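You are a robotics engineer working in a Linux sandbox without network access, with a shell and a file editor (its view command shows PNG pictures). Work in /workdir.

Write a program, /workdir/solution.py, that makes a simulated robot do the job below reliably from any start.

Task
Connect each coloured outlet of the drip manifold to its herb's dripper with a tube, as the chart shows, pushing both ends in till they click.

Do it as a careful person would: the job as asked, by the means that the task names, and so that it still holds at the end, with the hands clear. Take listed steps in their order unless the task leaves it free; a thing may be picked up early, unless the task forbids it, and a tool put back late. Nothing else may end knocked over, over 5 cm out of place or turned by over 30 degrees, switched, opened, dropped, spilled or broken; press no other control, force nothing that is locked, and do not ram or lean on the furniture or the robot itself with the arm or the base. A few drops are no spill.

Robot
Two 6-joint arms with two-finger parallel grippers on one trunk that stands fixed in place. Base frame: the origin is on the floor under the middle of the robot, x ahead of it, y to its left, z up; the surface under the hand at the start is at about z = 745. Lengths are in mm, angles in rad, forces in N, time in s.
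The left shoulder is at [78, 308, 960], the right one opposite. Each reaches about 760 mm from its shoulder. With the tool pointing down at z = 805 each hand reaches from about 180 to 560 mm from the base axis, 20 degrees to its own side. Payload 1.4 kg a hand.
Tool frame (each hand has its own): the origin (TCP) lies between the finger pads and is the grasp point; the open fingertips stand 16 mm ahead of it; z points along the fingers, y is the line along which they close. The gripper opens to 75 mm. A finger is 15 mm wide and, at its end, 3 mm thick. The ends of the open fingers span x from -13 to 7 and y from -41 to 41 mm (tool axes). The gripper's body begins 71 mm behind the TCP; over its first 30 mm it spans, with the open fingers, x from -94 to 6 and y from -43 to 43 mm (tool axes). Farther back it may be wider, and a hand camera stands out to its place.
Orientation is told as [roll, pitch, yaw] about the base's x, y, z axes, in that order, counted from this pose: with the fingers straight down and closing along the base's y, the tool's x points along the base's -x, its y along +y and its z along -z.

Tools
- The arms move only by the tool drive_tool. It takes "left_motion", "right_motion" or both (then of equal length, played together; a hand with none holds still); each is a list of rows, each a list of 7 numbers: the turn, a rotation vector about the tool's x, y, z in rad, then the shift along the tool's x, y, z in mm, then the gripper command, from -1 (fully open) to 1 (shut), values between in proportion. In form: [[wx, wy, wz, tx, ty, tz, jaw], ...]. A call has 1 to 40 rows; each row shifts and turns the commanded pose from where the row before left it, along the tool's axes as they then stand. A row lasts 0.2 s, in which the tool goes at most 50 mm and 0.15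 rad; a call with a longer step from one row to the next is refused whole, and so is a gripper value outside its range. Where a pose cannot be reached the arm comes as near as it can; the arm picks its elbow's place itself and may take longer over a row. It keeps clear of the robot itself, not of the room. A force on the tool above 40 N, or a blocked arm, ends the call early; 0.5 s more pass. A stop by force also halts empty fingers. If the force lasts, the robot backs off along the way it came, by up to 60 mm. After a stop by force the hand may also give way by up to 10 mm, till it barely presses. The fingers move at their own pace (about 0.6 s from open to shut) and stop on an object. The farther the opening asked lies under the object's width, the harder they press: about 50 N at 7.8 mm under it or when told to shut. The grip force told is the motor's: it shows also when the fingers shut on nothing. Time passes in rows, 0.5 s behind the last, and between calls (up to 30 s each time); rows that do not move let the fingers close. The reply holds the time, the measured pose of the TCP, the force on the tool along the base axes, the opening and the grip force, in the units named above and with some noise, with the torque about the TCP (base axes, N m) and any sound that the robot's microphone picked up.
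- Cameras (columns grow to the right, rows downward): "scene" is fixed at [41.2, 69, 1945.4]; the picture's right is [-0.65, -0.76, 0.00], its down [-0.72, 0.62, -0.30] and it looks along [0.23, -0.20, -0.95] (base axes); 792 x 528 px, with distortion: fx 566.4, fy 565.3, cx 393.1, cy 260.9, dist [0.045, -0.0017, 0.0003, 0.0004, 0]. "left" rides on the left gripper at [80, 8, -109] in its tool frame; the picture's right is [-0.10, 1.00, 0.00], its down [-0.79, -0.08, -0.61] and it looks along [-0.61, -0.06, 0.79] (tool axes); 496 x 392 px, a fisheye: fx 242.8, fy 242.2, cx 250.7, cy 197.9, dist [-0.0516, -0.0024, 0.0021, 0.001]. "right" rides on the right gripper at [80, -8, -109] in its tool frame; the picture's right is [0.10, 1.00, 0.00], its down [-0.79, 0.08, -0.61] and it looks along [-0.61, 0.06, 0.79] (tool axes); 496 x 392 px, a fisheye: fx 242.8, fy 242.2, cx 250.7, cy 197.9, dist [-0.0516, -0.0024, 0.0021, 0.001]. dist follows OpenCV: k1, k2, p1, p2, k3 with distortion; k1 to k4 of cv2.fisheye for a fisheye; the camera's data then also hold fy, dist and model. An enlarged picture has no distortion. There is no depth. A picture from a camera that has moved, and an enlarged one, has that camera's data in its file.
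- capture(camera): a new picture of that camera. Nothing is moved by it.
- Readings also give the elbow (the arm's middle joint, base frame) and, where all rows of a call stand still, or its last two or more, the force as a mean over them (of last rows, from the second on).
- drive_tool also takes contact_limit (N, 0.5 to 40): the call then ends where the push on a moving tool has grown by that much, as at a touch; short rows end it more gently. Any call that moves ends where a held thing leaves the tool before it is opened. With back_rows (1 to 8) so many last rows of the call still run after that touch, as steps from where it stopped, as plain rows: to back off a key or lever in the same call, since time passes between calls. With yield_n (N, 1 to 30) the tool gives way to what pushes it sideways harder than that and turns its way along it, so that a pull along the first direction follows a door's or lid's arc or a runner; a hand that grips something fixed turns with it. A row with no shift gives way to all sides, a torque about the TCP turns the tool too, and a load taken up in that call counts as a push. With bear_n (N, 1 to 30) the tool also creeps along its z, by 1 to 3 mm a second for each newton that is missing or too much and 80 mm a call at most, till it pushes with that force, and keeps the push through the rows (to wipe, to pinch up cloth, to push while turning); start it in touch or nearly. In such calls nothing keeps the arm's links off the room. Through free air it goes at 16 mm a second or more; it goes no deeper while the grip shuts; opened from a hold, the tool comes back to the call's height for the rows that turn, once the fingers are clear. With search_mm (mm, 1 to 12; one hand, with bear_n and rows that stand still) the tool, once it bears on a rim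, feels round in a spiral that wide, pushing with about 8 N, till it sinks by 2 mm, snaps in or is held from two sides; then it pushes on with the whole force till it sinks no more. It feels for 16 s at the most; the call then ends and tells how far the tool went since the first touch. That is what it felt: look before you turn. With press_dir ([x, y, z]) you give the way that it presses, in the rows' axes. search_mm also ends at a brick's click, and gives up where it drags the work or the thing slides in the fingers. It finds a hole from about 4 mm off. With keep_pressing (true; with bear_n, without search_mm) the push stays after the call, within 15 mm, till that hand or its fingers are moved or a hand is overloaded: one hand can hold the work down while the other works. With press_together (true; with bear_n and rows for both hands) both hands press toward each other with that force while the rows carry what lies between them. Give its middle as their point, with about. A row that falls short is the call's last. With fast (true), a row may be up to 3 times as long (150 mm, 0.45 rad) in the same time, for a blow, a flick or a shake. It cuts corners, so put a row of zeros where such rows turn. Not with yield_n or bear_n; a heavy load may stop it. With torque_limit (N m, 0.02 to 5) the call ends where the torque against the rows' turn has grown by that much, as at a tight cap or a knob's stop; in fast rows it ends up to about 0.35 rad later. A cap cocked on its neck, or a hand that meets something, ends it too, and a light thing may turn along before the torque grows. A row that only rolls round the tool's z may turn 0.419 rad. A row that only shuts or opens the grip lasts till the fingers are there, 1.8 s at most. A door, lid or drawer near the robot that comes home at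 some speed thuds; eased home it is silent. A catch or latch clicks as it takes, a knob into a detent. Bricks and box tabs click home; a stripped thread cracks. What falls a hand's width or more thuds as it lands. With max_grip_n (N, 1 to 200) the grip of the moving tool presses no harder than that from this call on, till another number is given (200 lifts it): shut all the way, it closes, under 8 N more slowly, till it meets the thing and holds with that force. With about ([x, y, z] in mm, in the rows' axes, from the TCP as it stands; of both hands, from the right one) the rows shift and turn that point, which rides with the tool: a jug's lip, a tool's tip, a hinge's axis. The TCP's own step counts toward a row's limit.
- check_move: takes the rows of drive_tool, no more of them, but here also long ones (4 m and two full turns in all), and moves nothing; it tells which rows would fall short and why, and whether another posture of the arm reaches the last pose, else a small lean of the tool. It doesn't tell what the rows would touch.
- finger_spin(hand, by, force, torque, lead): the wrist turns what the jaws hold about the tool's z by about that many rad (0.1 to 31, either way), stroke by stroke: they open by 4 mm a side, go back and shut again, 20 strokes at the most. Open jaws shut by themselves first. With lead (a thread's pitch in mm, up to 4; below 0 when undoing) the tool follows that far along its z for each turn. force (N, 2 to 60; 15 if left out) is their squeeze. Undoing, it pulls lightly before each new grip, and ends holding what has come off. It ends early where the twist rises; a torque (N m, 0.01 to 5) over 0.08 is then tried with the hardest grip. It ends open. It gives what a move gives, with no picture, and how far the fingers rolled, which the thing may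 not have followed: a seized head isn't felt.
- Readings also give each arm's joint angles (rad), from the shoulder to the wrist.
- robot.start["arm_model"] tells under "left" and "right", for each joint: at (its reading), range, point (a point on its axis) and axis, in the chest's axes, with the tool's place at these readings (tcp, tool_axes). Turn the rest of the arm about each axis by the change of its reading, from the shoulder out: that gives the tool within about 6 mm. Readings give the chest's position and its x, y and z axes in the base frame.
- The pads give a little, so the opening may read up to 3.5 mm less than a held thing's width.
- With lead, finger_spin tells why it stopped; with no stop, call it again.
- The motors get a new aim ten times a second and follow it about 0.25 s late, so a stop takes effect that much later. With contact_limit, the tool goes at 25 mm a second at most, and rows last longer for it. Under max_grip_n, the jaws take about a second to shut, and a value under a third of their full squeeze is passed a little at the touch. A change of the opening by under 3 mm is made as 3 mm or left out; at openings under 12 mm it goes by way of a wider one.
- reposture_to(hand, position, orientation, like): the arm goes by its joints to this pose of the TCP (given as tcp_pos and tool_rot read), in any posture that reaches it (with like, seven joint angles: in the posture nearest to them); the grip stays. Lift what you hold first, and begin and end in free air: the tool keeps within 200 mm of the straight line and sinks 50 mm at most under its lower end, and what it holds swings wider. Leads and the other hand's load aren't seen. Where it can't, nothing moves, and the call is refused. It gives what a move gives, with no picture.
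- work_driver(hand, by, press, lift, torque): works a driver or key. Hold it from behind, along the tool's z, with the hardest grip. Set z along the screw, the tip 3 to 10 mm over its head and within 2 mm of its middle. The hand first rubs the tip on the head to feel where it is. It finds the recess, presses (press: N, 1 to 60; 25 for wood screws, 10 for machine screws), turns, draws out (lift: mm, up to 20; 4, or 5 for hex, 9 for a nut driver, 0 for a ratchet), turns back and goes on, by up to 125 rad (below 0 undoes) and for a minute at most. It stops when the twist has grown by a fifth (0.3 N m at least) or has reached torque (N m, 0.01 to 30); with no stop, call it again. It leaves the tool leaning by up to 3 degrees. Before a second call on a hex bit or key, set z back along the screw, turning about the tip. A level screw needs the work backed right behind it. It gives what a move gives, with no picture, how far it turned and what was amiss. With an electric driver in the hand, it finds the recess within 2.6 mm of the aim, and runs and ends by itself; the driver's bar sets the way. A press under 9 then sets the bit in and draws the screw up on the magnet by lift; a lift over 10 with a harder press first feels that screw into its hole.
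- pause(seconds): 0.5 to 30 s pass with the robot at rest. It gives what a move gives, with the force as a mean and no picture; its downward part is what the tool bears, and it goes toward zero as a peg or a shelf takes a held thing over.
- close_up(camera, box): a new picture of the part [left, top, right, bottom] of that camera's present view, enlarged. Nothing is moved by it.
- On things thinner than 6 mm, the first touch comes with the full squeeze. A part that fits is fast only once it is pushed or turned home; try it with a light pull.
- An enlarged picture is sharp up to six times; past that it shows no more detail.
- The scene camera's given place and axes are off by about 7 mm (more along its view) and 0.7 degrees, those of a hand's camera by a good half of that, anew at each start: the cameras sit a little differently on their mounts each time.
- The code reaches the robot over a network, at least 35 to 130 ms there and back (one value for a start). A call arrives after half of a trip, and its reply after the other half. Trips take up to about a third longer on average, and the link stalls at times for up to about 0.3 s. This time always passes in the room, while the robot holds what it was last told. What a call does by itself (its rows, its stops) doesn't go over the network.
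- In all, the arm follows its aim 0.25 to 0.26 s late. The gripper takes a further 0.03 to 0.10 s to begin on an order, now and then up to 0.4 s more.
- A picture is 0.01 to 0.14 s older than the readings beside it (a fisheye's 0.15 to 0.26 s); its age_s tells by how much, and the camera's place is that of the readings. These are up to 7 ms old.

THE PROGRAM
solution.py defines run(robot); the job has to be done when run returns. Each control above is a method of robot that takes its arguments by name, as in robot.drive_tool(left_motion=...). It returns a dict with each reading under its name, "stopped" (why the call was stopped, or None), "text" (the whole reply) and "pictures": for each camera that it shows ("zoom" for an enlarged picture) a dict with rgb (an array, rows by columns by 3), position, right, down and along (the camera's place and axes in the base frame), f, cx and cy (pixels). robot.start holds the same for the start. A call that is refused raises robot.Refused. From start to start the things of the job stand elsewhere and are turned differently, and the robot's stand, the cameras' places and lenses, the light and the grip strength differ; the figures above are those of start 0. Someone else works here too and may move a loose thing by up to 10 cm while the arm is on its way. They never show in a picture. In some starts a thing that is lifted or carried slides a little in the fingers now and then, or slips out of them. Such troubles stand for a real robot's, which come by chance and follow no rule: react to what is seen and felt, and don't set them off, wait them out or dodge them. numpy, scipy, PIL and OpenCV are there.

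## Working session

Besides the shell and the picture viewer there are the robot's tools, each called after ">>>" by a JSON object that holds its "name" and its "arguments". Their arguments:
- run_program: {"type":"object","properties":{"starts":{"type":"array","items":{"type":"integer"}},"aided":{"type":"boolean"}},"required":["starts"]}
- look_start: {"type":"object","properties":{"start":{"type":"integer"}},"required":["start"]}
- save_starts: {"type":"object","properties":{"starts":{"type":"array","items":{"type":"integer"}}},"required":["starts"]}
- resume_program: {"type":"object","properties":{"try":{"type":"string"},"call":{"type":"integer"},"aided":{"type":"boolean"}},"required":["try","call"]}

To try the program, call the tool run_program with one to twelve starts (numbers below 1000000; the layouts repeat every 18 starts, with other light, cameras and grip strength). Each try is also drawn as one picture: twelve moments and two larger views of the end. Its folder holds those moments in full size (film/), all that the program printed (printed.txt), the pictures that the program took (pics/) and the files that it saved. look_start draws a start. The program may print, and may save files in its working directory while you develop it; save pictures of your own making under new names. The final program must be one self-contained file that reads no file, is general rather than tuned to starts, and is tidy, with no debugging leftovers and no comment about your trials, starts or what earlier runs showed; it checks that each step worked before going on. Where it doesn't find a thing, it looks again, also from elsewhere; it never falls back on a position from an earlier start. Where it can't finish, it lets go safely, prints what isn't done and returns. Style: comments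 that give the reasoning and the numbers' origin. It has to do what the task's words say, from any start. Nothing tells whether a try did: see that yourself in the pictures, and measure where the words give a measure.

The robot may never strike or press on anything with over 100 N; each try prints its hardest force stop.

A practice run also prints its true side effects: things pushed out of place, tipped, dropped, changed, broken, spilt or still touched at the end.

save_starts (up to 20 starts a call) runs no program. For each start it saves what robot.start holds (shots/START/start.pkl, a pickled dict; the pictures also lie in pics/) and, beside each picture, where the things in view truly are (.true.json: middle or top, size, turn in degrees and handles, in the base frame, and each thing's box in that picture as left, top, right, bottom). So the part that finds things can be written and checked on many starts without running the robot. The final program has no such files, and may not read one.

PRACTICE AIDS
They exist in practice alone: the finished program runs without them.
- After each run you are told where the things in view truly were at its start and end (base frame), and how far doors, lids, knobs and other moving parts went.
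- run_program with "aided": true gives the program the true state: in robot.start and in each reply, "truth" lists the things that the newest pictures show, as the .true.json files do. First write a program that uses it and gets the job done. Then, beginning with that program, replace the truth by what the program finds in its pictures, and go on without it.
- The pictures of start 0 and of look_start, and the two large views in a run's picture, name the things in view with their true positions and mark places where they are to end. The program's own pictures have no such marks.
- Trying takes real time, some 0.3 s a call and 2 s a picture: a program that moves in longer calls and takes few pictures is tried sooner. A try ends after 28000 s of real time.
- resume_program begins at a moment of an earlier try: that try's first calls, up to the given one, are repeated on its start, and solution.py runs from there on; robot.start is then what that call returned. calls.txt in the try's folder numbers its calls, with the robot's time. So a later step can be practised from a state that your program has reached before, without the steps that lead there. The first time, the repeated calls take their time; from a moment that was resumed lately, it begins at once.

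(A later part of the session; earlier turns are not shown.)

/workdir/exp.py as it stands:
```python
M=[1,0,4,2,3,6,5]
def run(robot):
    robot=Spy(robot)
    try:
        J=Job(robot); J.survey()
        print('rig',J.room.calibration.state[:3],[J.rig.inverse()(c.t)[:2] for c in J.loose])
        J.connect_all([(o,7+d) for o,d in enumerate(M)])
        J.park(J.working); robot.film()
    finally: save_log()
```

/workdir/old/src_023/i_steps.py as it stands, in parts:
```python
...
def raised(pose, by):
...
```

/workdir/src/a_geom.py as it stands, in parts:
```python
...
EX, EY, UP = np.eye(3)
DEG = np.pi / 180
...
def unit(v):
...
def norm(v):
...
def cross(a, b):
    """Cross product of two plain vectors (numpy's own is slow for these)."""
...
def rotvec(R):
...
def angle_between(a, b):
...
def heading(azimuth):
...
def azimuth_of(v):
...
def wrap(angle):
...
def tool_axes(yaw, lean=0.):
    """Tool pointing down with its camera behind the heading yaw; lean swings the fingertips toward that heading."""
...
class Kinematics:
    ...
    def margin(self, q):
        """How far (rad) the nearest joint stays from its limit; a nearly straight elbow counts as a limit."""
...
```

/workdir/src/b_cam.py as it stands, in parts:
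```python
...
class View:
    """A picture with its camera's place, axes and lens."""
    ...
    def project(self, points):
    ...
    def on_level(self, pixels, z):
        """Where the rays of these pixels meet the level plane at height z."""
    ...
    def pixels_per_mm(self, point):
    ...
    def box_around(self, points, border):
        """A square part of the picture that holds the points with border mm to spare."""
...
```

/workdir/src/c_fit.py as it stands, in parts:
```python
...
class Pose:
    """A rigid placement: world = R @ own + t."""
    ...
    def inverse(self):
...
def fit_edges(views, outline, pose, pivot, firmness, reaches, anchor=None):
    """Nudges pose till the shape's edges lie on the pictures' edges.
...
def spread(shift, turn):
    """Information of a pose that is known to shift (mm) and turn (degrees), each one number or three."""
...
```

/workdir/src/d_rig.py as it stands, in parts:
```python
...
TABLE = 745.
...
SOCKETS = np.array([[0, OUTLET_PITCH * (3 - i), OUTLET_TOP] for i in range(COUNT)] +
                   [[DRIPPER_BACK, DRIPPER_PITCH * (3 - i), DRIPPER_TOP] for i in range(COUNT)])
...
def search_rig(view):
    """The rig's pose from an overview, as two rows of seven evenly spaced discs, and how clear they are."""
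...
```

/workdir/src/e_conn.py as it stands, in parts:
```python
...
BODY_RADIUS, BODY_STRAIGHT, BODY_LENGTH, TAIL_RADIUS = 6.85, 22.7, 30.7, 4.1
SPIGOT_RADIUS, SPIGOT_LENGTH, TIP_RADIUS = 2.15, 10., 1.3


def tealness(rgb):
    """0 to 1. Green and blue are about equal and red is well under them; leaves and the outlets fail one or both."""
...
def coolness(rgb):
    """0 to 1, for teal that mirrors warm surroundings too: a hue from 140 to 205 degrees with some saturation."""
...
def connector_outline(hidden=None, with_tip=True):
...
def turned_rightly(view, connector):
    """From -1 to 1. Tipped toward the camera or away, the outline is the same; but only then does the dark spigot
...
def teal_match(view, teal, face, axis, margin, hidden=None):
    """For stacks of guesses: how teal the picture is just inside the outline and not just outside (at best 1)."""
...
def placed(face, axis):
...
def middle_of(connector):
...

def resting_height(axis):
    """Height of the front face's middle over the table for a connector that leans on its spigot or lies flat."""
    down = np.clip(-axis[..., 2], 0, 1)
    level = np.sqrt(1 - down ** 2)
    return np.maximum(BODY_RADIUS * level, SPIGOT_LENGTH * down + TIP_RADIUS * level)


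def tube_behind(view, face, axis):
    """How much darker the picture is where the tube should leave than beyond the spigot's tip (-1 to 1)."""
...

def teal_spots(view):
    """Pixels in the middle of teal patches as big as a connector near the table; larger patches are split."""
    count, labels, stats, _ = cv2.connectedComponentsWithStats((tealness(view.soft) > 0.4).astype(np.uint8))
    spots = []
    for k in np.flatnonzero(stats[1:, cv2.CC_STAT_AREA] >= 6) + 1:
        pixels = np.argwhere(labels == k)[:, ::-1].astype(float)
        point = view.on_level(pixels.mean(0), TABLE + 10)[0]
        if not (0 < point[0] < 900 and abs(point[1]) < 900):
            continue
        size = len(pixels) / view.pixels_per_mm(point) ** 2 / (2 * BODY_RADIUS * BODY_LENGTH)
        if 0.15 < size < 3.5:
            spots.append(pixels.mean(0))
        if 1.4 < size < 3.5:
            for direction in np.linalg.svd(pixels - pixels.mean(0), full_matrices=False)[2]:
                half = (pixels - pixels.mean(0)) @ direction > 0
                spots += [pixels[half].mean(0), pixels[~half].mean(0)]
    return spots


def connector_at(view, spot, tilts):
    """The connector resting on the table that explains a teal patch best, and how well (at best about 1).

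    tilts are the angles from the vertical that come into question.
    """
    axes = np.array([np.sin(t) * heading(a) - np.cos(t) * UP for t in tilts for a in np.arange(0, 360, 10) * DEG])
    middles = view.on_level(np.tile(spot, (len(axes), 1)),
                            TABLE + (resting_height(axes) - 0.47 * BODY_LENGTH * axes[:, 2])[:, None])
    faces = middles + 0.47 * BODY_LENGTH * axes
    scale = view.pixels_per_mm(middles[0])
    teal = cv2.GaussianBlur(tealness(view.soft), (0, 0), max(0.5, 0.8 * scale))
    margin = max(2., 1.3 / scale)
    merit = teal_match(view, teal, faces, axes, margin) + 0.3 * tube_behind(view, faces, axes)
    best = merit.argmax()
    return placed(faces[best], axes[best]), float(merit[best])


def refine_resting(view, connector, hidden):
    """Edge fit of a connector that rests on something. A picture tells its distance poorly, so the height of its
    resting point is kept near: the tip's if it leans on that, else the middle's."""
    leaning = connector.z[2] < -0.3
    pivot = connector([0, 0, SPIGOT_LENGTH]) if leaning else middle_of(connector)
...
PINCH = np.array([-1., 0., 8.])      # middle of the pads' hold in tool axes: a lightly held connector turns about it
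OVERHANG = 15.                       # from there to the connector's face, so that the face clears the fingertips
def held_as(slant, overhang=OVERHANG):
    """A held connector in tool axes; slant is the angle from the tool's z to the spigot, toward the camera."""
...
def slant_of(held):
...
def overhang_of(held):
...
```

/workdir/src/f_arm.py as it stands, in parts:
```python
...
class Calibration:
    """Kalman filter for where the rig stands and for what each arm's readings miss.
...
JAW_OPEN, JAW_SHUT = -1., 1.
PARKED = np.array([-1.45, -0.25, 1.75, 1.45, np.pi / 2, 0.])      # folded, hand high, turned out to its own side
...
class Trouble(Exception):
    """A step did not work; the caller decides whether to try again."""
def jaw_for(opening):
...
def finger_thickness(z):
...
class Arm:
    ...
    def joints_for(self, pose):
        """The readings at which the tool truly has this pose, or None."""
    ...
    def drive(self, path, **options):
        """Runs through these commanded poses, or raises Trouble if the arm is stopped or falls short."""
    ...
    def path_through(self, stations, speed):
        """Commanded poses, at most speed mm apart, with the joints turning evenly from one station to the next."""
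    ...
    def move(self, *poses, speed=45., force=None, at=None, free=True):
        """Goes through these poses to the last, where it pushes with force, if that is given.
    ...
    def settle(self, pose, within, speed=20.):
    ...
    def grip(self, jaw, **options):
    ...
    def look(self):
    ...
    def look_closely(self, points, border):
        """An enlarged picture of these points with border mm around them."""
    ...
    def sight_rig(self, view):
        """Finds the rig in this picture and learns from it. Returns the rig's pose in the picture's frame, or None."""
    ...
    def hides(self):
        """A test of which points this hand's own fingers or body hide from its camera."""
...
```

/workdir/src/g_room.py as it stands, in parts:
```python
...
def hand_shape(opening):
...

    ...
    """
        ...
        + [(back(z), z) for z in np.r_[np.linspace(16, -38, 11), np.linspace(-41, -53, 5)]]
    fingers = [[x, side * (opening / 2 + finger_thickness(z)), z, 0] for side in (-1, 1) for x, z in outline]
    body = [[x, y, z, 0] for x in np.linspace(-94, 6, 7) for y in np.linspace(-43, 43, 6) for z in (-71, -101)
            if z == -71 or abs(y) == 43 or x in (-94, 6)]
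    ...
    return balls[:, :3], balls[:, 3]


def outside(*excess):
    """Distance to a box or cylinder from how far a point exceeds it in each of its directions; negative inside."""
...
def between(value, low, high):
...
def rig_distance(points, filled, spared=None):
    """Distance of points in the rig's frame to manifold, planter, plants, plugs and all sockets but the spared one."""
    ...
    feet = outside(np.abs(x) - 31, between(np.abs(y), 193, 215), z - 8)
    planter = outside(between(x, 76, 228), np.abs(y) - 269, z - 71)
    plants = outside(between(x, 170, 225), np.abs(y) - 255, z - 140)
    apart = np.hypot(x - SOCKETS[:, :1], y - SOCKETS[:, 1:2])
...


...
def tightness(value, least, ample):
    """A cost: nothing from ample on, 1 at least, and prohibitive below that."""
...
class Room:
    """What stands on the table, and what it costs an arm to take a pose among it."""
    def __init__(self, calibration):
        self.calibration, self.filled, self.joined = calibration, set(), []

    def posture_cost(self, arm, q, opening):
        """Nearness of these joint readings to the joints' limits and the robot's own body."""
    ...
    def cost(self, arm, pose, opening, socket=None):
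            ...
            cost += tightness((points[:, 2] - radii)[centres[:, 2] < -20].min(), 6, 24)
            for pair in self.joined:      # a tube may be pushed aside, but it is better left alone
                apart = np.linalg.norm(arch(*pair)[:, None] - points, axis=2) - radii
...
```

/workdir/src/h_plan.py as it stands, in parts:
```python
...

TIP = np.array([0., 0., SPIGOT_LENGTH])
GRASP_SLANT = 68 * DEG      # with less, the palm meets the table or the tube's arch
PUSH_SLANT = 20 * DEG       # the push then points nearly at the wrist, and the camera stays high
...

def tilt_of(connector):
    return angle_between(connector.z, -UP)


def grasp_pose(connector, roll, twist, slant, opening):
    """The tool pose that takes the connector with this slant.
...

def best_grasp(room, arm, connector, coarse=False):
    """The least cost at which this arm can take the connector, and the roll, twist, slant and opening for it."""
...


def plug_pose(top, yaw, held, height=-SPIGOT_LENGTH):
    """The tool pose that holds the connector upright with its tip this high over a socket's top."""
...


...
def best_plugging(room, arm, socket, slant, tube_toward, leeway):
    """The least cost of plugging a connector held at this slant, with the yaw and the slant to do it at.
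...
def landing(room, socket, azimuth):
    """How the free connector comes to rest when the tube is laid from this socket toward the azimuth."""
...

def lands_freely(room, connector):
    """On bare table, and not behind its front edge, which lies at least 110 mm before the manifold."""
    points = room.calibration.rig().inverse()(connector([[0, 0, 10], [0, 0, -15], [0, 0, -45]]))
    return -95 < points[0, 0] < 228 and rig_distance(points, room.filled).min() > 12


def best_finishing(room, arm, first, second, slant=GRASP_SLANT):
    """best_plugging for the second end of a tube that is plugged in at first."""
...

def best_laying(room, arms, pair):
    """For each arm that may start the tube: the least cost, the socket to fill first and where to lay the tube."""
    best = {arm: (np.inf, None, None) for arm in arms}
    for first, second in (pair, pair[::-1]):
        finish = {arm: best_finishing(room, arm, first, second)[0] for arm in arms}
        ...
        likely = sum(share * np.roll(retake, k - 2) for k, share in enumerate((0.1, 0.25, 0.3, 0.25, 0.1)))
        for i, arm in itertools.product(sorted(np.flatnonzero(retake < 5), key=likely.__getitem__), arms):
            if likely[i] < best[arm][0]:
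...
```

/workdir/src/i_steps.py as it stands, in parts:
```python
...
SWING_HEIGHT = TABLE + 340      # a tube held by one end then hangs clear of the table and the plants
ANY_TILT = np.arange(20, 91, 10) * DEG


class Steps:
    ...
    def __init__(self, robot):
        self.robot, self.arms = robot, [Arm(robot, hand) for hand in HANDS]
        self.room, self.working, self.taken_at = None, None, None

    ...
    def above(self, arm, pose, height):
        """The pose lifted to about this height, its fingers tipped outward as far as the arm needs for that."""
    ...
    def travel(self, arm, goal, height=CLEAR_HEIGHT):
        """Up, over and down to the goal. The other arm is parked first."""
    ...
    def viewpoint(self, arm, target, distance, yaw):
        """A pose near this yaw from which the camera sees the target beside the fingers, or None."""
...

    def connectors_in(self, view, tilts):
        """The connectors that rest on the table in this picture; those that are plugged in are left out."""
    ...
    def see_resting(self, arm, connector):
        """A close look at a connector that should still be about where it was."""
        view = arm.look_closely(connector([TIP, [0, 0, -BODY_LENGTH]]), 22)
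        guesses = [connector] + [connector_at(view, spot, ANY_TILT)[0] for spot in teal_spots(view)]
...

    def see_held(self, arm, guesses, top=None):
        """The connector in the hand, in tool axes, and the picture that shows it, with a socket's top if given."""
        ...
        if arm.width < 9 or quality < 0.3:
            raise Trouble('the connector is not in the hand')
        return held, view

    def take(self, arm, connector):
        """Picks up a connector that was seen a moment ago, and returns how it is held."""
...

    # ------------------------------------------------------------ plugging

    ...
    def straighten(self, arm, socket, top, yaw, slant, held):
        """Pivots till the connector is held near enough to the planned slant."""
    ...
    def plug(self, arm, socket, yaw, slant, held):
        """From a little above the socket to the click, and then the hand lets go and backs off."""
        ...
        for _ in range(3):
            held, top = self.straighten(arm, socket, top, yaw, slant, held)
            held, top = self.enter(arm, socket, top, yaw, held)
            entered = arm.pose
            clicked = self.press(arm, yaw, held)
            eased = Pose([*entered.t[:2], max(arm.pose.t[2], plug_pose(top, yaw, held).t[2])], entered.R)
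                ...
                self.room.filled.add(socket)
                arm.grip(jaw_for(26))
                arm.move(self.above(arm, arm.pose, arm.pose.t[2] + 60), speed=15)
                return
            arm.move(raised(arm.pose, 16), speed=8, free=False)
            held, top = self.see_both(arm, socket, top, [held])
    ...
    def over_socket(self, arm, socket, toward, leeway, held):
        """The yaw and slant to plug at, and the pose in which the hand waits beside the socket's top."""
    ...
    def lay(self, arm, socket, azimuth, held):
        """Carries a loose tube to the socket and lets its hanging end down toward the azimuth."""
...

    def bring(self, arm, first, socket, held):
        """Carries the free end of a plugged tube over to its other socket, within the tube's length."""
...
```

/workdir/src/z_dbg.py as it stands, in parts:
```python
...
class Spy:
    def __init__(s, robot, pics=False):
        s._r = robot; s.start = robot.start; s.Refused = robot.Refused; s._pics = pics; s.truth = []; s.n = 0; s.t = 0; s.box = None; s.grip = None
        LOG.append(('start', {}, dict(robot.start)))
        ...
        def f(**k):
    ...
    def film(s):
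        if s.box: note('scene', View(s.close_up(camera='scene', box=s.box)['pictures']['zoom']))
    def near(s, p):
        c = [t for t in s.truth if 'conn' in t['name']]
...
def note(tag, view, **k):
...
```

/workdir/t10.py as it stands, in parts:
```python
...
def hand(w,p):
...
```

```bash
cd /workdir; python - <<'E'
p='/workdir/src/e_conn.py'; s=open(p).read()
a=s.index("def teal_spots"); b=s.index("PINCH = ")
s=s[:a]+'''def teal_spots(view):
    """Pixels in the middle of teal patches about as big as a connector near the table; larger patches are split."""
    count, labels, stats, _ = cv2.connectedComponentsWithStats((tealness(view.soft) > 0.3).astype(np.uint8))
    spots = []
    for k in np.flatnonzero(stats[1:, cv2.CC_STAT_AREA] >= 6) + 1:
        pixels = np.argwhere(labels == k)[:, ::-1].astype(float)
        point = view.on_level(pixels.mean(0), TABLE + 10)[0]
        if not (0 < point[0] < 900 and abs(point[1]) < 900):
            continue
        size = len(pixels) / view.pixels_per_mm(point) ** 2 / (2 * BODY_RADIUS * BODY_LENGTH)
        if 0.15 < size < 6:
            spots.append(pixels.mean(0))
        if 1.4 < size < 6:
            for direction in np.linalg.svd(pixels - pixels.mean(0), full_matrices=False)[2]:
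                half = (pixels - pixels.mean(0)) @ direction > 0
                spots += [pixels[half].mean(0), pixels[~half].mean(0)]
    return spots


def directions(tilts, step):
    return np.array([np.sin(t) * heading(a) - np.cos(t) * UP for t in tilts for a in np.arange(0, 360, step) * DEG])


def best_cover(view, middles, axes):
    """Of these guesses, the connector that explains the teal best, and how well (at best about 1)."""
    faces = middles + 0.47 * BODY_LENGTH * axes
    scale = view.pixels_per_mm(middles[0])
    teal = cv2.GaussianBlur(np.maximum(tealness(view.soft), 0.7 * coolness(view.soft)), (0, 0), max(0.5, 0.8 * scale))
    merit = teal_match(view, teal, faces, axes, max(2., 1.3 / scale)) + 0.3 * tube_behind(view, faces, axes)
    best = merit.argmax()
    return placed(faces[best], axes[best]), float(merit[best])


def connector_on_table(view, spot):
    """The connector at a teal patch, given that it lies on the table or leans on it with its spigot."""
    axes = directions(np.arange(20, 91, 10) * DEG, 10)
    heights = TABLE + resting_height(axes) - 0.47 * BODY_LENGTH * axes[:, 2]
    return best_cover(view, view.on_level(np.tile(spot, (len(axes), 1)), heights[:, None]), axes)


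def connectors_aloft(view, spot):
    """Guesses at several distances for a connector that rests on something else or hangs on its tube."""
    axes = directions(np.arange(0, 136, 15) * DEG, 15)
    lowest = view.on_level(spot, TABLE + 10)[0]
    guesses = [best_cover(view, np.tile(lowest + share * (view.position - lowest), (len(axes), 1)), axes)
               for share in np.arange(0, 0.6, 0.1)]
    return [guess for guess, _ in sorted(guesses, key=lambda guess: -guess[1])[:3]]


def is_on_table(connector):
    return abs(connector.t[2] - TABLE - resting_height(connector.z)) < 6 and connector.z[2] < 0.2


def refine_resting(view, connector, hidden, aloft=False):
    """Edge fit of a connector outside the hand. A picture tells its distance poorly, so on the table the height of
    its resting point is kept near: the tip's if it leans on that, else the middle's."""
    leaning = connector.z[2] < -0.15
    pivot = connector(TIP) if leaning else middle_of(connector)
    level = unit(cross(UP, connector.z))
    firmness = spread([8, 8, 1.5], 20)
    firmness[3:, 3:] += np.outer(level, level) / ((15 if leaning else 4) * DEG) ** 2
    reaches = np.maximum(np.array([4., 3., 2., 1.2, 0.7, 0.5]) * view.pixels_per_mm(pivot), 1.5)
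    return fit_edges([view], connector_outline(hidden), connector, pivot, spread(20, 25) if aloft else firmness, reaches)[:2]


def fits_in(view, hidden, guesses=()):
    """Edge fits, each with its merit, of these guesses and of all teal patches in an enlarged picture."""
    def fit(guess, aloft):
        found, quality = refine_resting(view, guess, hidden, aloft)
        return found, quality + 0.1 * (turned_rightly(view, found) - aloft - 1)

    fits = [fit(guess, not is_on_table(guess)) for guess in guesses]
    for spot in teal_spots(view):
        fits.append(fit(connector_on_table(view, spot)[0], False))
        if fits[-1][1] < 0.55:
            fits += [fit(guess, True) for guess in connectors_aloft(view, spot)]
    return fits


'''+s[b:]
s=s.replace("SPIGOT_RADIUS, SPIGOT_LENGTH, TIP_RADIUS = 2.15, 10., 1.3\n","SPIGOT_RADIUS, SPIGOT_LENGTH, TIP_RADIUS = 2.15, 10., 1.3\nTIP, TAIL = np.array([[0, 0, SPIGOT_LENGTH], [0, 0, -BODY_LENGTH]])\n")
s=s.replace('''def resting_height(''','''def tilt_of(connector):
    return angle_between(connector.z, -UP)


def resting_height(''',1)
open(p,'w').write(s)

p='/workdir/src/g_room.py'; s=open(p).read()
s=s.replace("    planter = outside(between(x, 76, 228), np.abs(y) - 269, z - 71)\n","    walls = np.maximum(between(x, 76, 228), np.abs(y) - 269)\n    planter = np.minimum(outside(walls, z - 58), outside(between(walls, -9, 0), z - 71))\n")
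s=s.replace("    fingers = [[x, side * (opening / 2 + finger_thickness(z)), z, 0] for side in (-1, 1) for x, z in outline]\n","    # The fingertips may come nearer to things than the rest: their place is known best.\n    fingers = [[x, side * (opening / 2 + finger_thickness(z)), z, -6 * (z > 0)] for side in (-1, 1) for x, z in outline]\n")
s=s.replace("self.calibration, self.filled, self.joined = calibration, set(), []","self.calibration, self.filled, self.joined, self.blocked = calibration, set(), [], []")
s=s.replace('''            for pair in self.joined:''','''            cost += 3 * sum(norm(pose.t - other.t) < 20 and norm(rotvec(pose.R.T @ other.R)) < 0.25 for other in self.blocked)
            for pair in self.joined:''')
open(p,'w').write(s)

p='/workdir/src/h_plan.py'; s=open(p).read()
s=s.replace("TIP = np.array([0., 0., SPIGOT_LENGTH])\n","")
s=s.replace('''def tilt_of(connector):
    return angle_between(connector.z, -UP)


''','')
a=s.index("def best_grasp"); b=s.index("def plug_pose")
s=s[:a]+'''def cheapest_grasp(room, arm, connector, options):
    """Of options (cost, grasp), the one of the least cost with the room's added; a grasp is as grasp_pose takes it."""
    best = (np.inf, None)
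    for cost, grasp in sorted(options):
        if cost >= best[0]:
            break
        pose = grasp_pose(connector, *grasp)
        lifted_by = pose(PINCH)[2] - connector([0, 0, -OVERHANG])[2]
        cost += tightness(-lifted_by, -8, -3.5) * 3
        if cost < best[0]:
            cost += room.cost(arm, pose, grasp[3])
        if cost < best[0]:
            cost += 0.3 * room.posture_cost(arm, arm.joints_for(raised(pose, 45)), grasp[3])
        if cost < best[0]:
            best = cost, grasp
    return best


def awkwardness(tilt, roll, twist, opening):
    """A roll lifts one finger off a connector that lies flat; a twisted hand needs a wider opening."""
    return (roll * np.sin(tilt) ** 3 / (22 * DEG)) ** 2 + (roll / (80 * DEG)) ** 2 + (twist / (20 * DEG)) ** 2 \\
        + (0.3 + abs(twist) / (15 * DEG)) * (opening < 30)


def best_grasp(room, arm, connector, coarse=False):
    """The least cost at which this arm can take the connector for plugging, and the grasp for that."""
    tilt = tilt_of(connector)
    rolls = np.arange(-60, 61, 30 if coarse else 15) * DEG
    twists = [0.] if coarse else np.array([0, -14, 14, -28, 28]) * DEG
    slants = [s for s in np.arange(28, 93, 8) * DEG if -30 * DEG < s - tilt < 40 * DEG]
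    options = [(awkwardness(tilt, roll, twist, opening) + ((slant - GRASP_SLANT) / (25 * DEG)) ** 2,
                (roll, twist, slant, opening))
               for roll, twist, slant, opening in itertools.product(rolls, twists, slants, (34., 23.))]
    best = cheapest_grasp(room, arm, connector, [option for option in options if option[0] < 4])
    return best if best[0] < 4.5 else (np.inf, None)


def any_grasp(room, arm, connector):
    """Like best_grasp, but just for moving the connector to a better place: at any slant and either way round."""
    tilt = tilt_of(connector)
    options = [(awkwardness(tilt, roll, twist, opening) + (lean / (40 * DEG)) ** 2 + back / 6,
                (roll, twist + back, tilt + lean, opening))
               for roll, twist, back, lean, opening in itertools.product(
                   np.arange(-45, 46, 15) * DEG, np.array([0, -20, 20, -35, 35]) * DEG, (0, np.pi),
                   np.arange(-48, 49, 12) * DEG, (34., 23.))]
    return cheapest_grasp(room, arm, connector, [option for option in options if option[0] < 7])


def flat_at(point, azimuth):
    """A connector lying on the table with its tube toward the azimuth."""
    return placed([point[0], point[1], TABLE + BODY_RADIUS], -heading(azimuth))


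def best_bed(room, arm, arms, held, others):
    """Where to put down a loose tube so that it can be taken well: the tool pose to let go in, and the tube's azimuth."""
    rig, best = room.calibration.rig(), (np.inf, None, None)
    for x, y, side, azimuth in itertools.product((-60, -10), (320, 370, 420), (-1, 1), np.arange(-90, 91, 15) * DEG):
        bed = flat_at(rig([x, side * y, 0]), azimuth)
        tube = rig.inverse()(bed(np.outer(np.arange(0, -301, -30), UP)))
        cost = (azimuth / (60 * DEG)) ** 2 + norm(bed.t - arm.pose.t) / 400 + sum(norm(c.t - bed.t) < 45 for c in others) \\
            + tightness(rig_distance(tube, room.filled).min(), -30, 20) + max(0., np.abs(tube[:, 1]).max() - 480) / 50
        for lean in np.array([-10, 10, 30]) * DEG:
            R = tool_axes(azimuth + np.pi * (slant_of(held) < 0), lean)
            lowest = min((R @ held(TIP))[2], (R @ held(TAIL))[2], (R @ held.t)[2] - BODY_RADIUS, (R @ PINCH)[2] - 10)
            pose = Pose([*(bed.t - R @ held.t)[:2], TABLE + 4 - lowest], R)
            total = cost + (room.cost(arm, pose, 30.) if cost < best[0] else 0)
            if total < best[0]:
                total += min(best_grasp(room, other, bed, coarse=True)[0] for other in arms)
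            if total < best[0]:
                best = total, pose, azimuth
    return best[1:]


'''+s[b:]
s=s.replace('''def best_laying(room, arms, pair):
    """For each arm that may start the tube: the least cost, the socket to fill first and where to lay the tube."""
    best = {arm: (np.inf, None, None) for arm in arms}
    for first, second in (pair, pair[::-1]):''','''def best_laying(room, arms, pair, failed=()):
    """For each arm that may start the tube: the least cost, the socket to fill first and where to lay the tube.

    failed lists the sockets and azimuths that have been tried in vain.
    """
    best = {arm: (np.inf, None, None) for arm in arms}
    for first, second in (pair, pair[::-1]):''')
s=s.replace('''        for i, arm in itertools.product(sorted(''','''        for socket, azimuth in failed:
            likely += (socket == first) * (0.7 + 1.5 * (np.abs(wrap(azimuths - azimuth)) < 12 * DEG))
        for i, arm in itertools.product(sorted(''')
open(p,'w').write(s)
E
python - <<'E'
p='/workdir/src/i_steps.py'; s=open(p).read()
s=s.replace("ANY_TILT = np.arange(20, 91, 10) * DEG\n","")
a=s.index("    def connectors_in"); b=s.index("    def see_held")
s=s[:a]+'''    def connectors_in(self, arm, view, wanted):
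        """The connectors in this picture that are not plugged in; wanted tests a rough position beforehand."""
        plugs = [self.rig(SOCKETS[i] + UP * BODY_LENGTH / 2) for i in self.room.filled]
        fits = []
        for spot in teal_spots(view):
            if any(norm(view.project(plug) - spot) < 10 * view.pixels_per_mm(plug) for plug in plugs):
                continue
            connector, merit = connector_on_table(view, spot)
            if not wanted(connector.t) or any(norm(view.project(middle_of(c)) - spot) < 4 for c, _ in fits):
                continue
            if merit > 0.75 and tilt_of(connector) > 75 * DEG and is_clear(self.room, connector):
                fits.append((connector, 0.6))
            elif merit > 0.15:
                zoom = arm.look_closely(middle_of(connector), 45)
                fits += [fit for fit in fits_in(zoom, arm.hides()) if fit[1] > 0.3]
                if fits: note('zoom', zoom, conn=max(fits, key=lambda f: f[1] - norm(view.project(middle_of(f[0])) - spot))[0])  #dbg
        found = []
        for connector, _ in sorted(fits, key=lambda fit: -fit[1]):
            apart = lambda point: norm(cross(point - view.position, unit(middle_of(connector) - view.position)))
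            if all(apart(point) > 9 for point in plugs + [middle_of(other) for other in found]):
                found.append(connector)
        return found

    def see_resting(self, arm, connector):
        """A close look at a connector that should still be about where it was."""
        view = arm.look_closely(connector([TIP, TAIL]), 22)
        change = lambda c: norm(c.t - connector.t) / 100 + angle_between(c.z, connector.z) / 3
        found, merit = max(fits_in(view, arm.hides(), [connector]), key=lambda fit: fit[1] - change(fit[0]))
        note('rest', view, conn=found, tool=arm.pose, w=arm.width); print(f'  rest q {merit:.2f} tilt {tilt_of(found) / DEG:.0f} az {azimuth_of(found.z) / DEG:.0f}', self.rig.inverse()(found([0, 0, -10])), self.robot.near(found.t))  #dbg
        if merit < 0.2 or norm(found.t - connector.t) > 35:
            raise Trouble('the connector is not where it was seen')
        return found

'''+s[b:]
s=s.replace("([TIP, [0, 0, -BODY_LENGTH]])","([TIP, TAIL])")
a=s.index("    def take("); b=s.index("    # ------------------------------------------------------------ plugging")
s=s[:a]+'''    def take(self, arm, connector, choose=best_grasp):
        """Picks up a connector that was seen a moment ago, and returns how it is held."""
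        grasp = None
        for height in (60., 22.):
            grasp = choose(self.room, arm, connector)[1] or grasp
            if grasp is None:
                raise Trouble('the connector cannot be reached')
            print('  grasp', np.array(grasp[:3]) / DEG, grasp[3])  #dbg
            arm.jaw = jaw_for(grasp[3])
            self.travel(arm, self.above(arm, grasp_pose(connector, *grasp), connector.t[2] + height))
            connector = self.see_resting(arm, connector)
        for lift in (14, 6, 6):      # the hand may nudge the tube as it comes down, so it looks once more
            pose = grasp_pose(connector, *grasp)
            arm.settle(raised(pose, lift), 1.5)
            arm.move(raised(pose, -1), speed=8, free=False)
            connector = self.see_resting(arm, connector)
            miss = grasp_pose(connector, *grasp)(PINCH) - arm.pose(PINCH)
            print(f'  miss {miss @ connector.z:.1f}', miss @ pose.R, arm.force)  #dbg
            if abs(miss @ connector.z) < 2.5 and norm(miss) < 4.5:
                break
        if norm(miss) > 7:
            self.room.blocked.append(pose)
            raise Trouble('the hand does not get down to the connector')
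        self.taken_at = arm.pose
        seen = arm.pose.inverse() @ connector
        self.held = held_as(slant_of(seen), overhang_of(seen))
        arm.grip(JAW_SHUT, max_grip_n=200)
        arm.move(self.above(arm, pose, pose.t[2] + 35), speed=15)
        return self.see_held(arm, [self.held] + [held_as(slant_of(seen) + d * DEG, overhang_of(seen)) for d in (10, -10)])[0]

    def put_down(self, arm, others):
        """Lays the loose tube that the hand holds on a free part of the table."""
        pose, azimuth = best_bed(self.room, arm, self.arms, self.held, others)
        if pose is None:
            raise Trouble('there is no place to put the tube')
        shifted_out = (Pose(pose.t + out * heading(azimuth) + 100 * UP, pose.R) for out in (180, 120, 60, 0))
        far = next((far for far in shifted_out if arm.margin(far) > 0.05), pose)
        arm.move(self.above(arm, arm.pose, SWING_HEIGHT), self.above(arm, far, SWING_HEIGHT), speed=30)
        arm.move(raised(pose, 40), pose, speed=20)
        self.let_go(arm)

    def let_go(self, arm):
        arm.grip(jaw_for(26))
        arm.move(self.above(arm, arm.pose, arm.pose.t[2] + 60), speed=15)

'''+s[b:]
s=s.replace('''            raise Trouble('the connector is not in the hand')
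        return held, view''','''            raise Trouble('the connector is not in the hand')
        self.held = held
        return held, view''')
s=s.replace("self.room, self.working, self.taken_at = None, None, None","self.room, self.working, self.taken_at, self.held = None, None, None, None")
s=s.replace('''                arm.grip(jaw_for(26))
                arm.move(self.above(arm, arm.pose, arm.pose.t[2] + 60), speed=15)
                return
''','''                return self.let_go(arm)
''')
s=s.replace('''            held, top = self.straighten(arm, socket, top, yaw, slant, held)
''','''            held, top = self.straighten(arm, socket, top, yaw, slant, held)
            if not 10 < overhang_of(held) < 24:      # the fingertips would meet the socket, or hold only the taper
                raise Trouble('the connector has slid in the fingers')
''')
# bring: split into a swing that is also used for putting back
a=s.index("    def bring(")
s=s[:a]+'''    def swing(self, arm, first, goal):
        """Carries the free end of a tube that is plugged in at first to the goal, within the tube's length."""
        anchor, stations = self.rig(SOCKETS[first]), []
        for pose in (arm.pose, goal):
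            out = (pose.t - anchor) * [1, 1, 0]
            nearer = Pose(pose.t - unit(out) * max(0., norm(out) - 150), pose.R)
            stations.append(self.above(arm, nearer if arm.margin(nearer) > 0.02 else pose, anchor[2] + 150))
        arm.move(*stations, speed=25)
        self.robot.film()  #dbg
        arm.move(goal, speed=25)
        self.robot.film()  #dbg

    def bring(self, arm, first, socket, held):
        """Carries the free end of a plugged tube over to its other socket."""
        back = azimuth_of(self.rig.R @ (SOCKETS[first] - SOCKETS[socket]))
        yaw, slant, goal = self.over_socket(arm, socket, back, 80 * DEG, held)
        print(f'  bring yaw {wrap(yaw) / DEG:.0f} slant {slant / DEG:.0f}')  #dbg
        self.swing(arm, first, goal)
        return yaw, slant

    def unplug(self, arm, socket, toward):
        """Pulls the connector out of this socket, from which its tube leads toward an azimuth. Returns how it is held."""
        self.room.filled.discard(socket)
        _, yaw, slant = best_plugging(self.room, arm, socket, PUSH_SLANT, toward, 30 * DEG)
        self.room.filled.add(socket)
        if yaw is None:
            raise Trouble('the socket cannot be reached')
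        held, connector = held_as(slant), placed(self.rig(SOCKETS[socket]), -UP)
        arm.jaw = jaw_for(40)
        for height in (45, 15, 0):
            pose = plug_pose(connector.t, yaw, held)
            self.travel(arm, raised(pose, height))
            connector = self.see_resting(arm, connector)
        arm.settle(plug_pose(connector.t, yaw, held), 1.5, speed=8)
        arm.grip(JAW_SHUT, max_grip_n=200)
        self.taken_at, self.held = None, held
        self.room.filled.discard(socket)
        pose = arm.pose
        for force in (10., 18., 26., 34.):
            arm.move(raised(pose, 4), speed=10, force=UP * force, at=held(TIP))
            if arm.pose.t[2] > pose.t[2] + 0.3 * force + 8:
                break
        arm.move(raised(pose, 35), speed=15, free=False)
        return self.see_held(arm, [held])[0]
'''
open(p,'w').write(s)
p='/workdir/src/h_plan.py'; s=open(p).read()
s=s.replace('''def lands_freely(room, connector):
    """On bare table, and not behind its front edge, which lies at least 110 mm before the manifold."""
    points = room.calibration.rig().inverse()(connector([[0, 0, 10], [0, 0, -15], [0, 0, -45]]))
    return -95 < points[0, 0] < 228 and rig_distance(points, room.filled).min() > 12
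''','''def is_clear(room, connector, by=0.):
    points = room.calibration.rig().inverse()(connector([TIP, TAIL / 2, TAIL * 1.4]))
    return rig_distance(points, room.filled).min() > by


def lands_freely(room, connector):
    """On bare table between the planter's back and the table's edge, which lies 110 mm or more before the manifold."""
    return -95 < room.calibration.rig().inverse()(connector(TIP))[0] < 228 and is_clear(room, connector, 12)
''')
open(p,'w').write(s)
E
cat > src/k_job.py <<'E'


# ---------------------------------------------------------------- the job

class Job(Steps):
    """Finds the rig, reads the chart and connects one tube after the other."""

    def __init__(self, robot):
        super().__init__(robot)
        self.loose, self.plans, self.laid, self.failed = [], {}, {}, []

    # ------------------------------------------------------------ getting to know the table

    def survey(self):
        """Finds the rig from above, then lets each hand see it in several postures to calibrate its arm."""
        for arm in self.arms:
            arm.drive(arm.path_through([PARKED], 45))
        scene = View(self.robot.capture(camera='scene')['pictures']['scene'])
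        rig, clarity = search_rig(scene)
        print('rig', rig.t, clarity); self.robot.box = scene.box_around(rig([50, 0, 80]), 400)  #dbg
        self.room = Room(Calibration(rig))
        for arm in self.arms:
            arm.calibration = self.room.calibration
        for arm, side in zip(self.arms, (1, -1)):
            for y, x, z, yaw, lean in ((110, 60, 205, 0, 5), (170, 20, 130, -100, 10), (-60, 70, 175, 50, 30),
                                       (150, 0, 120, 0, -25), (100, 20, 140, 80, 20)):
                poses = (Pose(self.rig([x, side * (y + out), z]), tool_axes(side * yaw * DEG, lean * DEG))
                         for out in np.arange(0, 400, 25))
                pose = next((pose for pose in poses if self.room.cost(arm, pose, 75.) < 0.5), None)
                if pose:
                    self.travel(arm, pose, TABLE + 200)
                    view = arm.look()
                    r = arm.sight_rig(view)
                    note('survey', view, rig=r)  #dbg
            self.look_for_loose([(-10, side * 335, 0)])

    def look_at(self, target, yaw, distance=260., arm=None):
        """A picture of this place, with the calibration refreshed by it, and the arm that took it."""
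        likeliest = self.arms[int(target[1] < 0)] if arm is None else arm
        for arm in sorted(self.arms, key=lambda other: other is not likeliest):
            pose = self.viewpoint(arm, target, distance, yaw)
            if pose:
                arm.jaw = JAW_OPEN
                self.travel(arm, pose)
                view = arm.look()
                r = arm.sight_rig(view)
                note('zone', view, rig=r)  #dbg
                return arm, view
        raise Trouble('there is no pose to look from')

    def look_for_loose(self, places):
        """Adds the loose tubes' connectors that are seen from these places (x, y in the rig's frame, yaw in degrees)."""
        within_reach = lambda point: any(norm((point - arm.kin.base)[:2]) < 520 for arm in self.arms)
        for x, y, yaw in places:
            target = self.rig([x, y, 0])
            own = self.arms[int(y < 0)] if abs(y) > 300 else None
            arm, view = self.look_at(target, yaw * DEG, arm=own)
            for connector in self.connectors_in(arm, view, lambda p: within_reach(p) and norm(p - target) < 230):
                if all(norm(middle_of(connector) - middle_of(other)) > 13 for other in self.loose):
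                    self.loose.append(connector)
        print('loose', [(*self.rig.inverse()(c.t).round().astype(int).tolist(), round(azimuth_of(-c.z) / DEG)) for c in self.loose])  #dbg

    # ------------------------------------------------------------ the first end

    def plan(self, pairs):
        """How each arm would lay each tube, given those before it."""
        room = Room(self.room.calibration)
        room.filled, room.joined = set(self.room.filled), list(self.room.joined)
        for pair in pairs:
            self.plans[pair] = best_laying(room, self.arms, pair, self.failed)
            room.filled |= set(pair)
            room.joined.append(pair)

    def choose_tube(self, pairs):
        """The arm and the loose connector for the first of these pairs, so that the later ones get theirs too.

        Also tells whether that connector has to be moved to a better place first.
        """
        direct = np.array([[best_grasp(self.room, arm, c)[0] for c in self.loose] for arm in self.arms])
        taking = np.minimum(direct, 8.)
        laying = np.array([[self.plans[pair][arm][0] for pair in pairs] for arm in self.arms])
        apart = np.array([[norm(self.rig(SOCKETS[pair[0]]) - c.t) for c in self.loose] for pair in pairs])
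        costs = np.minimum(laying[:, :, None] + taking[:, None, :] + apart / 300, 50.)
        chosen = dict(zip(*linear_sum_assignment(costs.min(0) - 50. * (np.arange(len(pairs)) == 0)[:, None])))
        if 0 not in chosen or costs[:, 0, chosen[0]].min() >= 50:
            raise Trouble('no loose tube is within reach')
        which = costs[:, 0, chosen[0]].argmin()
        return self.arms[which], self.loose.pop(chosen[0]), direct[which, chosen[0]] == np.inf

    def move_tube(self, connector):
        """Takes a connector that lies badly in any way, and puts its tube down in a better place."""
        arm = min(self.arms, key=lambda arm: any_grasp(self.room, arm, connector)[0])
        print('MOVE', arm.hand, self.robot.n)  #dbg
        self.take(arm, connector, any_grasp)
        self.put_down(arm, self.loose)

    def start_tube(self, pairs):
        """Plugs a loose tube in at one socket of the first pair."""
        for _ in range(3):
            arm, connector, lies_badly = self.choose_tube(pairs)
            if not lies_badly:
                break
            self.move_tube(connector)
            self.loose = []
            self.look_for_loose(BESIDE)
        _, first, azimuth = self.plans[pairs[0]][arm]
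        print('TUBE', pairs[0], arm.hand, first, round(azimuth / DEG), self.robot.n, self.robot.t)  #dbg
        self.lay_and_plug(arm, first, azimuth, self.take(arm, connector))

    def lay_and_plug(self, arm, first, azimuth, held):
        self.laid[first] = azimuth
        self.plug(arm, first, *self.lay(arm, first, azimuth, held), held)
        self.robot.film()  #dbg

    # ------------------------------------------------------------ the second end

    def find_free_end(self, first, arm):
        """The other connector of the tube that is plugged in at first. The tube leads from its tail to the socket."""
        anchor = self.rig(SOCKETS[first])

        def unlike(c):
            out = (middle_of(c) - anchor) * [1, 1, 0]
            lay_there_before = any(norm(middle_of(c) - middle_of(o)) < 12 and c.z @ o.z > 0.9 for o in self.loose)
            return max(0., norm(out) - 270) / 25 + max(0., 170 - norm(out)) / 120 + 2 * lay_there_before \\
                + (norm(cross(unit(out), c.z * [1, 1, 0])) + 2 * max(0., -unit(out) @ c.z)) * 1.5 + 0.3 * (c.z[2] > -0.2)

        for turn in np.array([0, 60, -60, 120, -120, 180]) * DEG:
            expected = landing(self.room, first, self.laid[first] + turn)
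            if self.rig.inverse()(expected.t)[0] < -160:
                continue
            arm, view = self.look_at(expected.t, self.laid[first] + turn + np.pi, arm=arm)
            found = self.connectors_in(arm, view, lambda point: norm((point - anchor)[:2]) < 350)
            print('  candidates', [(round(unlike(c), 1), *self.rig.inverse()(c.t).round().astype(int).tolist()) for c in found])  #dbg
            if found and min(map(unlike, found)) < 1:
                return min(found, key=unlike)
        return None

    def finish_tube(self, first, second, lay_anew):
        """Takes the free end of the tube that is plugged in at first, and plugs it in at second."""
        finishing = {arm: best_finishing(self.room, arm, first, second)[0] for arm in self.arms}
        cost = lambda arm, c: best_grasp(self.room, arm, c)[0] + finishing[arm]
        expected = landing(self.room, first, self.laid[first])
        connector = self.find_free_end(first, min(self.arms, key=lambda arm: cost(arm, expected)))
        if connector:
            arm = min(self.arms, key=lambda arm: cost(arm, connector))
            d = connector.t - self.rig(SOCKETS[first]); print(' E2', arm.hand, self.robot.n, 'landed', round(norm(d[:2])), round(azimuth_of(d) / DEG), round(tilt_of(connector) / DEG), round(azimuth_of(connector.z) / DEG), 'cost', cost(arm, connector))  #dbg
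        if connector is None or lay_anew or cost(arm, connector) == np.inf:
            toward = azimuth_of(connector.t - self.rig(SOCKETS[first])) if connector else self.laid[first]
            return self.lay_again(first, second, toward)
        held = self.take(arm, connector)
        self.plug(arm, second, *self.bring(arm, first, second, held), held)
        self.robot.film()  #dbg

    def lay_again(self, first, second, toward):
        """Where the free end cannot be had, the tube is pulled out again and laid another way."""
        self.failed.append((first, self.laid[first]))
        room = Room(self.room.calibration)
        room.filled, room.joined = self.room.filled - {first}, self.room.joined
        plans = best_laying(room, self.arms, (first, second), self.failed)
        arm = min(self.arms, key=lambda arm: plans[arm][0] + best_plugging(room, arm, first, PUSH_SLANT, toward, 30 * DEG)[0])
        if plans[arm][0] == np.inf:
            raise Trouble('the tube cannot be laid in another way')
        print('RELAY', arm.hand, plans[arm], self.robot.n)  #dbg
        self.lay_and_plug(arm, *plans[arm][1:], self.unplug(arm, first, toward))

    # ------------------------------------------------------------ all of it

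    def recover(self, pair):
        """After a step that failed: whatever the hand still holds is put down, and the hand goes up."""
        arm, plugged = self.working, self.room.filled & set(pair)
        if arm is None:
            return
        try:
            if arm.jaw == JAW_SHUT and arm.width > 3:
                arm.grip(JAW_SHUT, max_grip_n=200)
                arm.move(self.above(arm, arm.pose, arm.pose.t[2] + 30), speed=10, free=False)
                if len(plugged) == 1 and self.taken_at:
                    self.swing(arm, *plugged, raised(self.taken_at, 12))
                elif not plugged:
                    self.put_down(arm, self.loose)
        except Trouble as trouble:
            print('  recover:', trouble)  #dbg
            pass
        try:
            self.let_go(arm)
        except Trouble as trouble:
            print('  recover:', trouble)  #dbg
            pass

    def connect(self, pairs):
        """Connects the first of these pairs; tells whether that worked."""
        pair, setbacks = pairs[0], 0
        for _ in range(12):
            plugged = self.room.filled & set(pair)
            try:
                if len(plugged) == 2:
                    self.room.joined.append(pair)
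                    return True
                if plugged:
                    self.finish_tube(*plugged, *(set(pair) - plugged), lay_anew=setbacks >= 3)
                else:
                    if setbacks or not self.loose:
                        self.loose = []
                        self.look_for_loose(BESIDE)
                        if setbacks > 1 or len(self.loose) < len(pairs):
                            self.look_for_loose(ELSEWHERE)
                        self.plan(pairs[:1])
                    self.start_tube(pairs)
                setbacks = 0
            except Trouble as trouble:
                print('TROUBLE', trouble, self.robot.n); self.robot.film(); self.robot.trouble()  #dbg
                setbacks += 1
                self.recover(pair)
        return False

    def connect_all(self, pairs):
        pairs = sorted(pairs, key=lambda pair: abs(SOCKETS[pair[1], 1]) + 0.1 * abs(SOCKETS[pair[0], 1]))
        self.plan(pairs)
        while pairs:
            if not self.connect(pairs): return  #dbg
            pairs.pop(0)


BESIDE = [(-10, 335, 0), (-10, -335, 0)]
ELSEWHERE = [(20, -110, 0), (20, 110, 0), (150, 400, 0), (150, -400, 0)]
E
python - <<'E'
p='/workdir/src/z_dbg.py'; s=open(p).read()
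s=s.replace("    def near(s, p):","""    def trouble(s):
        s.troubles += 1
        if s.troubles > MAX_TROUBLES: raise SystemError('enough')
    def near(s, p):""").replace("s.grip = None","s.grip = None; s.troubles = 0")
open(p,'w').write(s)
E
sed -i '1i MAX_TROUBLES=3' exp.py; sh mk.sh
```

```text
  File "solution.py", line 1683
    return max(0., norm(out) - 270) / 25 + max(0., 170 - norm(out)) / 120 + 2 * lay_there_before \\
                                                                                                  ^
SyntaxError: unexpected character after line continuation character
```

>>> {"name": "run_program", "arguments": {"starts": [2,6], "aided": true}}

```text
start 2: the program crashed; ended at 0 s after 0 calls; force stops 0; side effects: none; picture: runs/026_start2/film.png
truly, at the start (base frame, mm): drip tube middle [507.0, 332.0, 749.0]; tube connector middle [347.0, 324.0, 752.0], turned -87.0 degrees; tube connector middle [666.0, 340.0, 752.0], turned -87.0 degrees; drip tube middle [506.0, -320.0, 749.0]; tube connector middle [348.0, -294.0, 752.0], turned -99.0 degrees; tube connector middle [664.0, -346.0, 752.0], turned -99.0 degrees; drip tube middle [422.0, 289.0, 749.0]; tube connector middle [262.0, 300.0, 752.0], turned -94.0 degrees; tube connector middle [582.0, 278.0, 752.0], turned -94.0 degrees; drip tube middle [431.0, -286.0, 749.0]; tube connector middle [272.0, -272.0, 752.0], turned -95.0 degrees; tube connector middle [591.0, -299.0, 752.0], turned -95.0 degrees; drip tube middle [433.0, 386.0, 749.0]; tube connector middle [273.0, 392.0, 752.0], turned -93.0 degrees; tube connector middle [593.0, 378.0, 752.0], turned -93.0 degrees; drip tube middle [470.0, -396.0, 749.0]
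truly, at the end (base frame, mm): drip tube middle [507.0, 332.0, 749.0]; tube connector middle [347.0, 324.0, 752.0], turned -87.0 degrees; tube connector middle [666.0, 340.0, 752.0], turned -87.0 degrees; drip tube middle [506.0, -320.0, 749.0]; tube connector middle [348.0, -294.0, 752.0], turned -99.0 degrees; tube connector middle [664.0, -346.0, 752.0], turned -99.0 degrees; drip tube middle [422.0, 289.0, 749.0]; tube connector middle [262.0, 300.0, 752.0], turned -94.0 degrees; tube connector middle [582.0, 278.0, 752.0], turned -94.0 degrees; drip tube middle [431.0, -286.0, 749.0]; tube connector middle [272.0, -272.0, 752.0], turned -95.0 degrees; tube connector middle [591.0, -299.0, 752.0], turned -95.0 degrees; drip tube middle [433.0, 386.0, 749.0]; tube connector middle [273.0, 392.0, 752.0], turned -93.0 degrees; tube connector middle [593.0, 378.0, 752.0], turned -93.0 degrees; drip tube middle [470.0, -396.0, 749.0]
Traceback (most recent call last):
  File "solution.py", line 1683
    return max(0., norm(out) - 270) / 25 + max(0., 170 - norm(out)) / 120 + 2 * lay_there_before \\
                                                                                                  ^
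SyntaxError: unexpected character after line continuation character

start 6: the program crashed; ended at 0 s after 0 calls; force stops 0; side effects: none; picture: runs/026_start6/film.png
truly, at the start (base frame, mm): drip tube middle [478.0, 364.0, 749.0]; tube connector middle [318.0, 360.0, 752.0], turned -89.0 degrees; tube connector middle [638.0, 367.0, 752.0], turned -89.0 degrees; drip tube middle [556.0, -234.0, 749.0]; tube connector middle [396.0, -226.0, 752.0], turned -94.0 degrees; tube connector middle [716.0, -240.0, 752.0], turned -93.0 degrees; drip tube middle [465.0, 410.0, 749.0]; tube connector middle [305.0, 415.0, 752.0], turned -92.0 degrees; tube connector middle [625.0, 407.0, 752.0], turned -92.0 degrees; drip tube middle [562.0, -324.0, 749.0]; tube connector middle [402.0, -322.0, 752.0], turned -91.0 degrees; tube connector middle [723.0, -326.0, 752.0], turned -91.0 degrees; drip tube middle [525.0, 428.0, 749.0]; tube connector middle [365.0, 424.0, 752.0], turned -90.0 degrees; tube connector middle [685.0, 430.0, 752.0], turned -89.0 degrees; drip tube middle [518.0, -387.0, 749.0]
truly, at the end (base frame, mm): drip tube middle [478.0, 364.0, 749.0]; tube connector middle [318.0, 360.0, 752.0], turned -89.0 degrees; tube connector middle [638.0, 367.0, 752.0], turned -89.0 degrees; drip tube middle [556.0, -234.0, 749.0]; tube connector middle [396.0, -226.0, 752.0], turned -94.0 degrees; tube connector middle [716.0, -240.0, 752.0], turned -93.0 degrees; drip tube middle [465.0, 410.0, 749.0]; tube connector middle [305.0, 415.0, 752.0], turned -92.0 degrees; tube connector middle [625.0, 407.0, 752.0], turned -92.0 degrees; drip tube middle [562.0, -324.0, 749.0]; tube connector middle [402.0, -322.0, 752.0], turned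 -91.0 degrees; tube connector middle [723.0, -326.0, 752.0], turned -91.0 degrees; drip tube middle [525.0, 428.0, 749.0]; tube connector middle [365.0, 424.0, 752.0], turned -90.0 degrees; tube connector middle [685.0, 430.0, 752.0], turned -89.0 degrees; drip tube middle [518.0, -387.0, 749.0]
Traceback (most recent call last):
  File "solution.py", line 1683
    return max(0., norm(out) - 270) / 25 + max(0., 170 - norm(out)) / 120 + 2 * lay_there_before \\
                                                                                                  ^
SyntaxError: unexpected character after line continuation character
```

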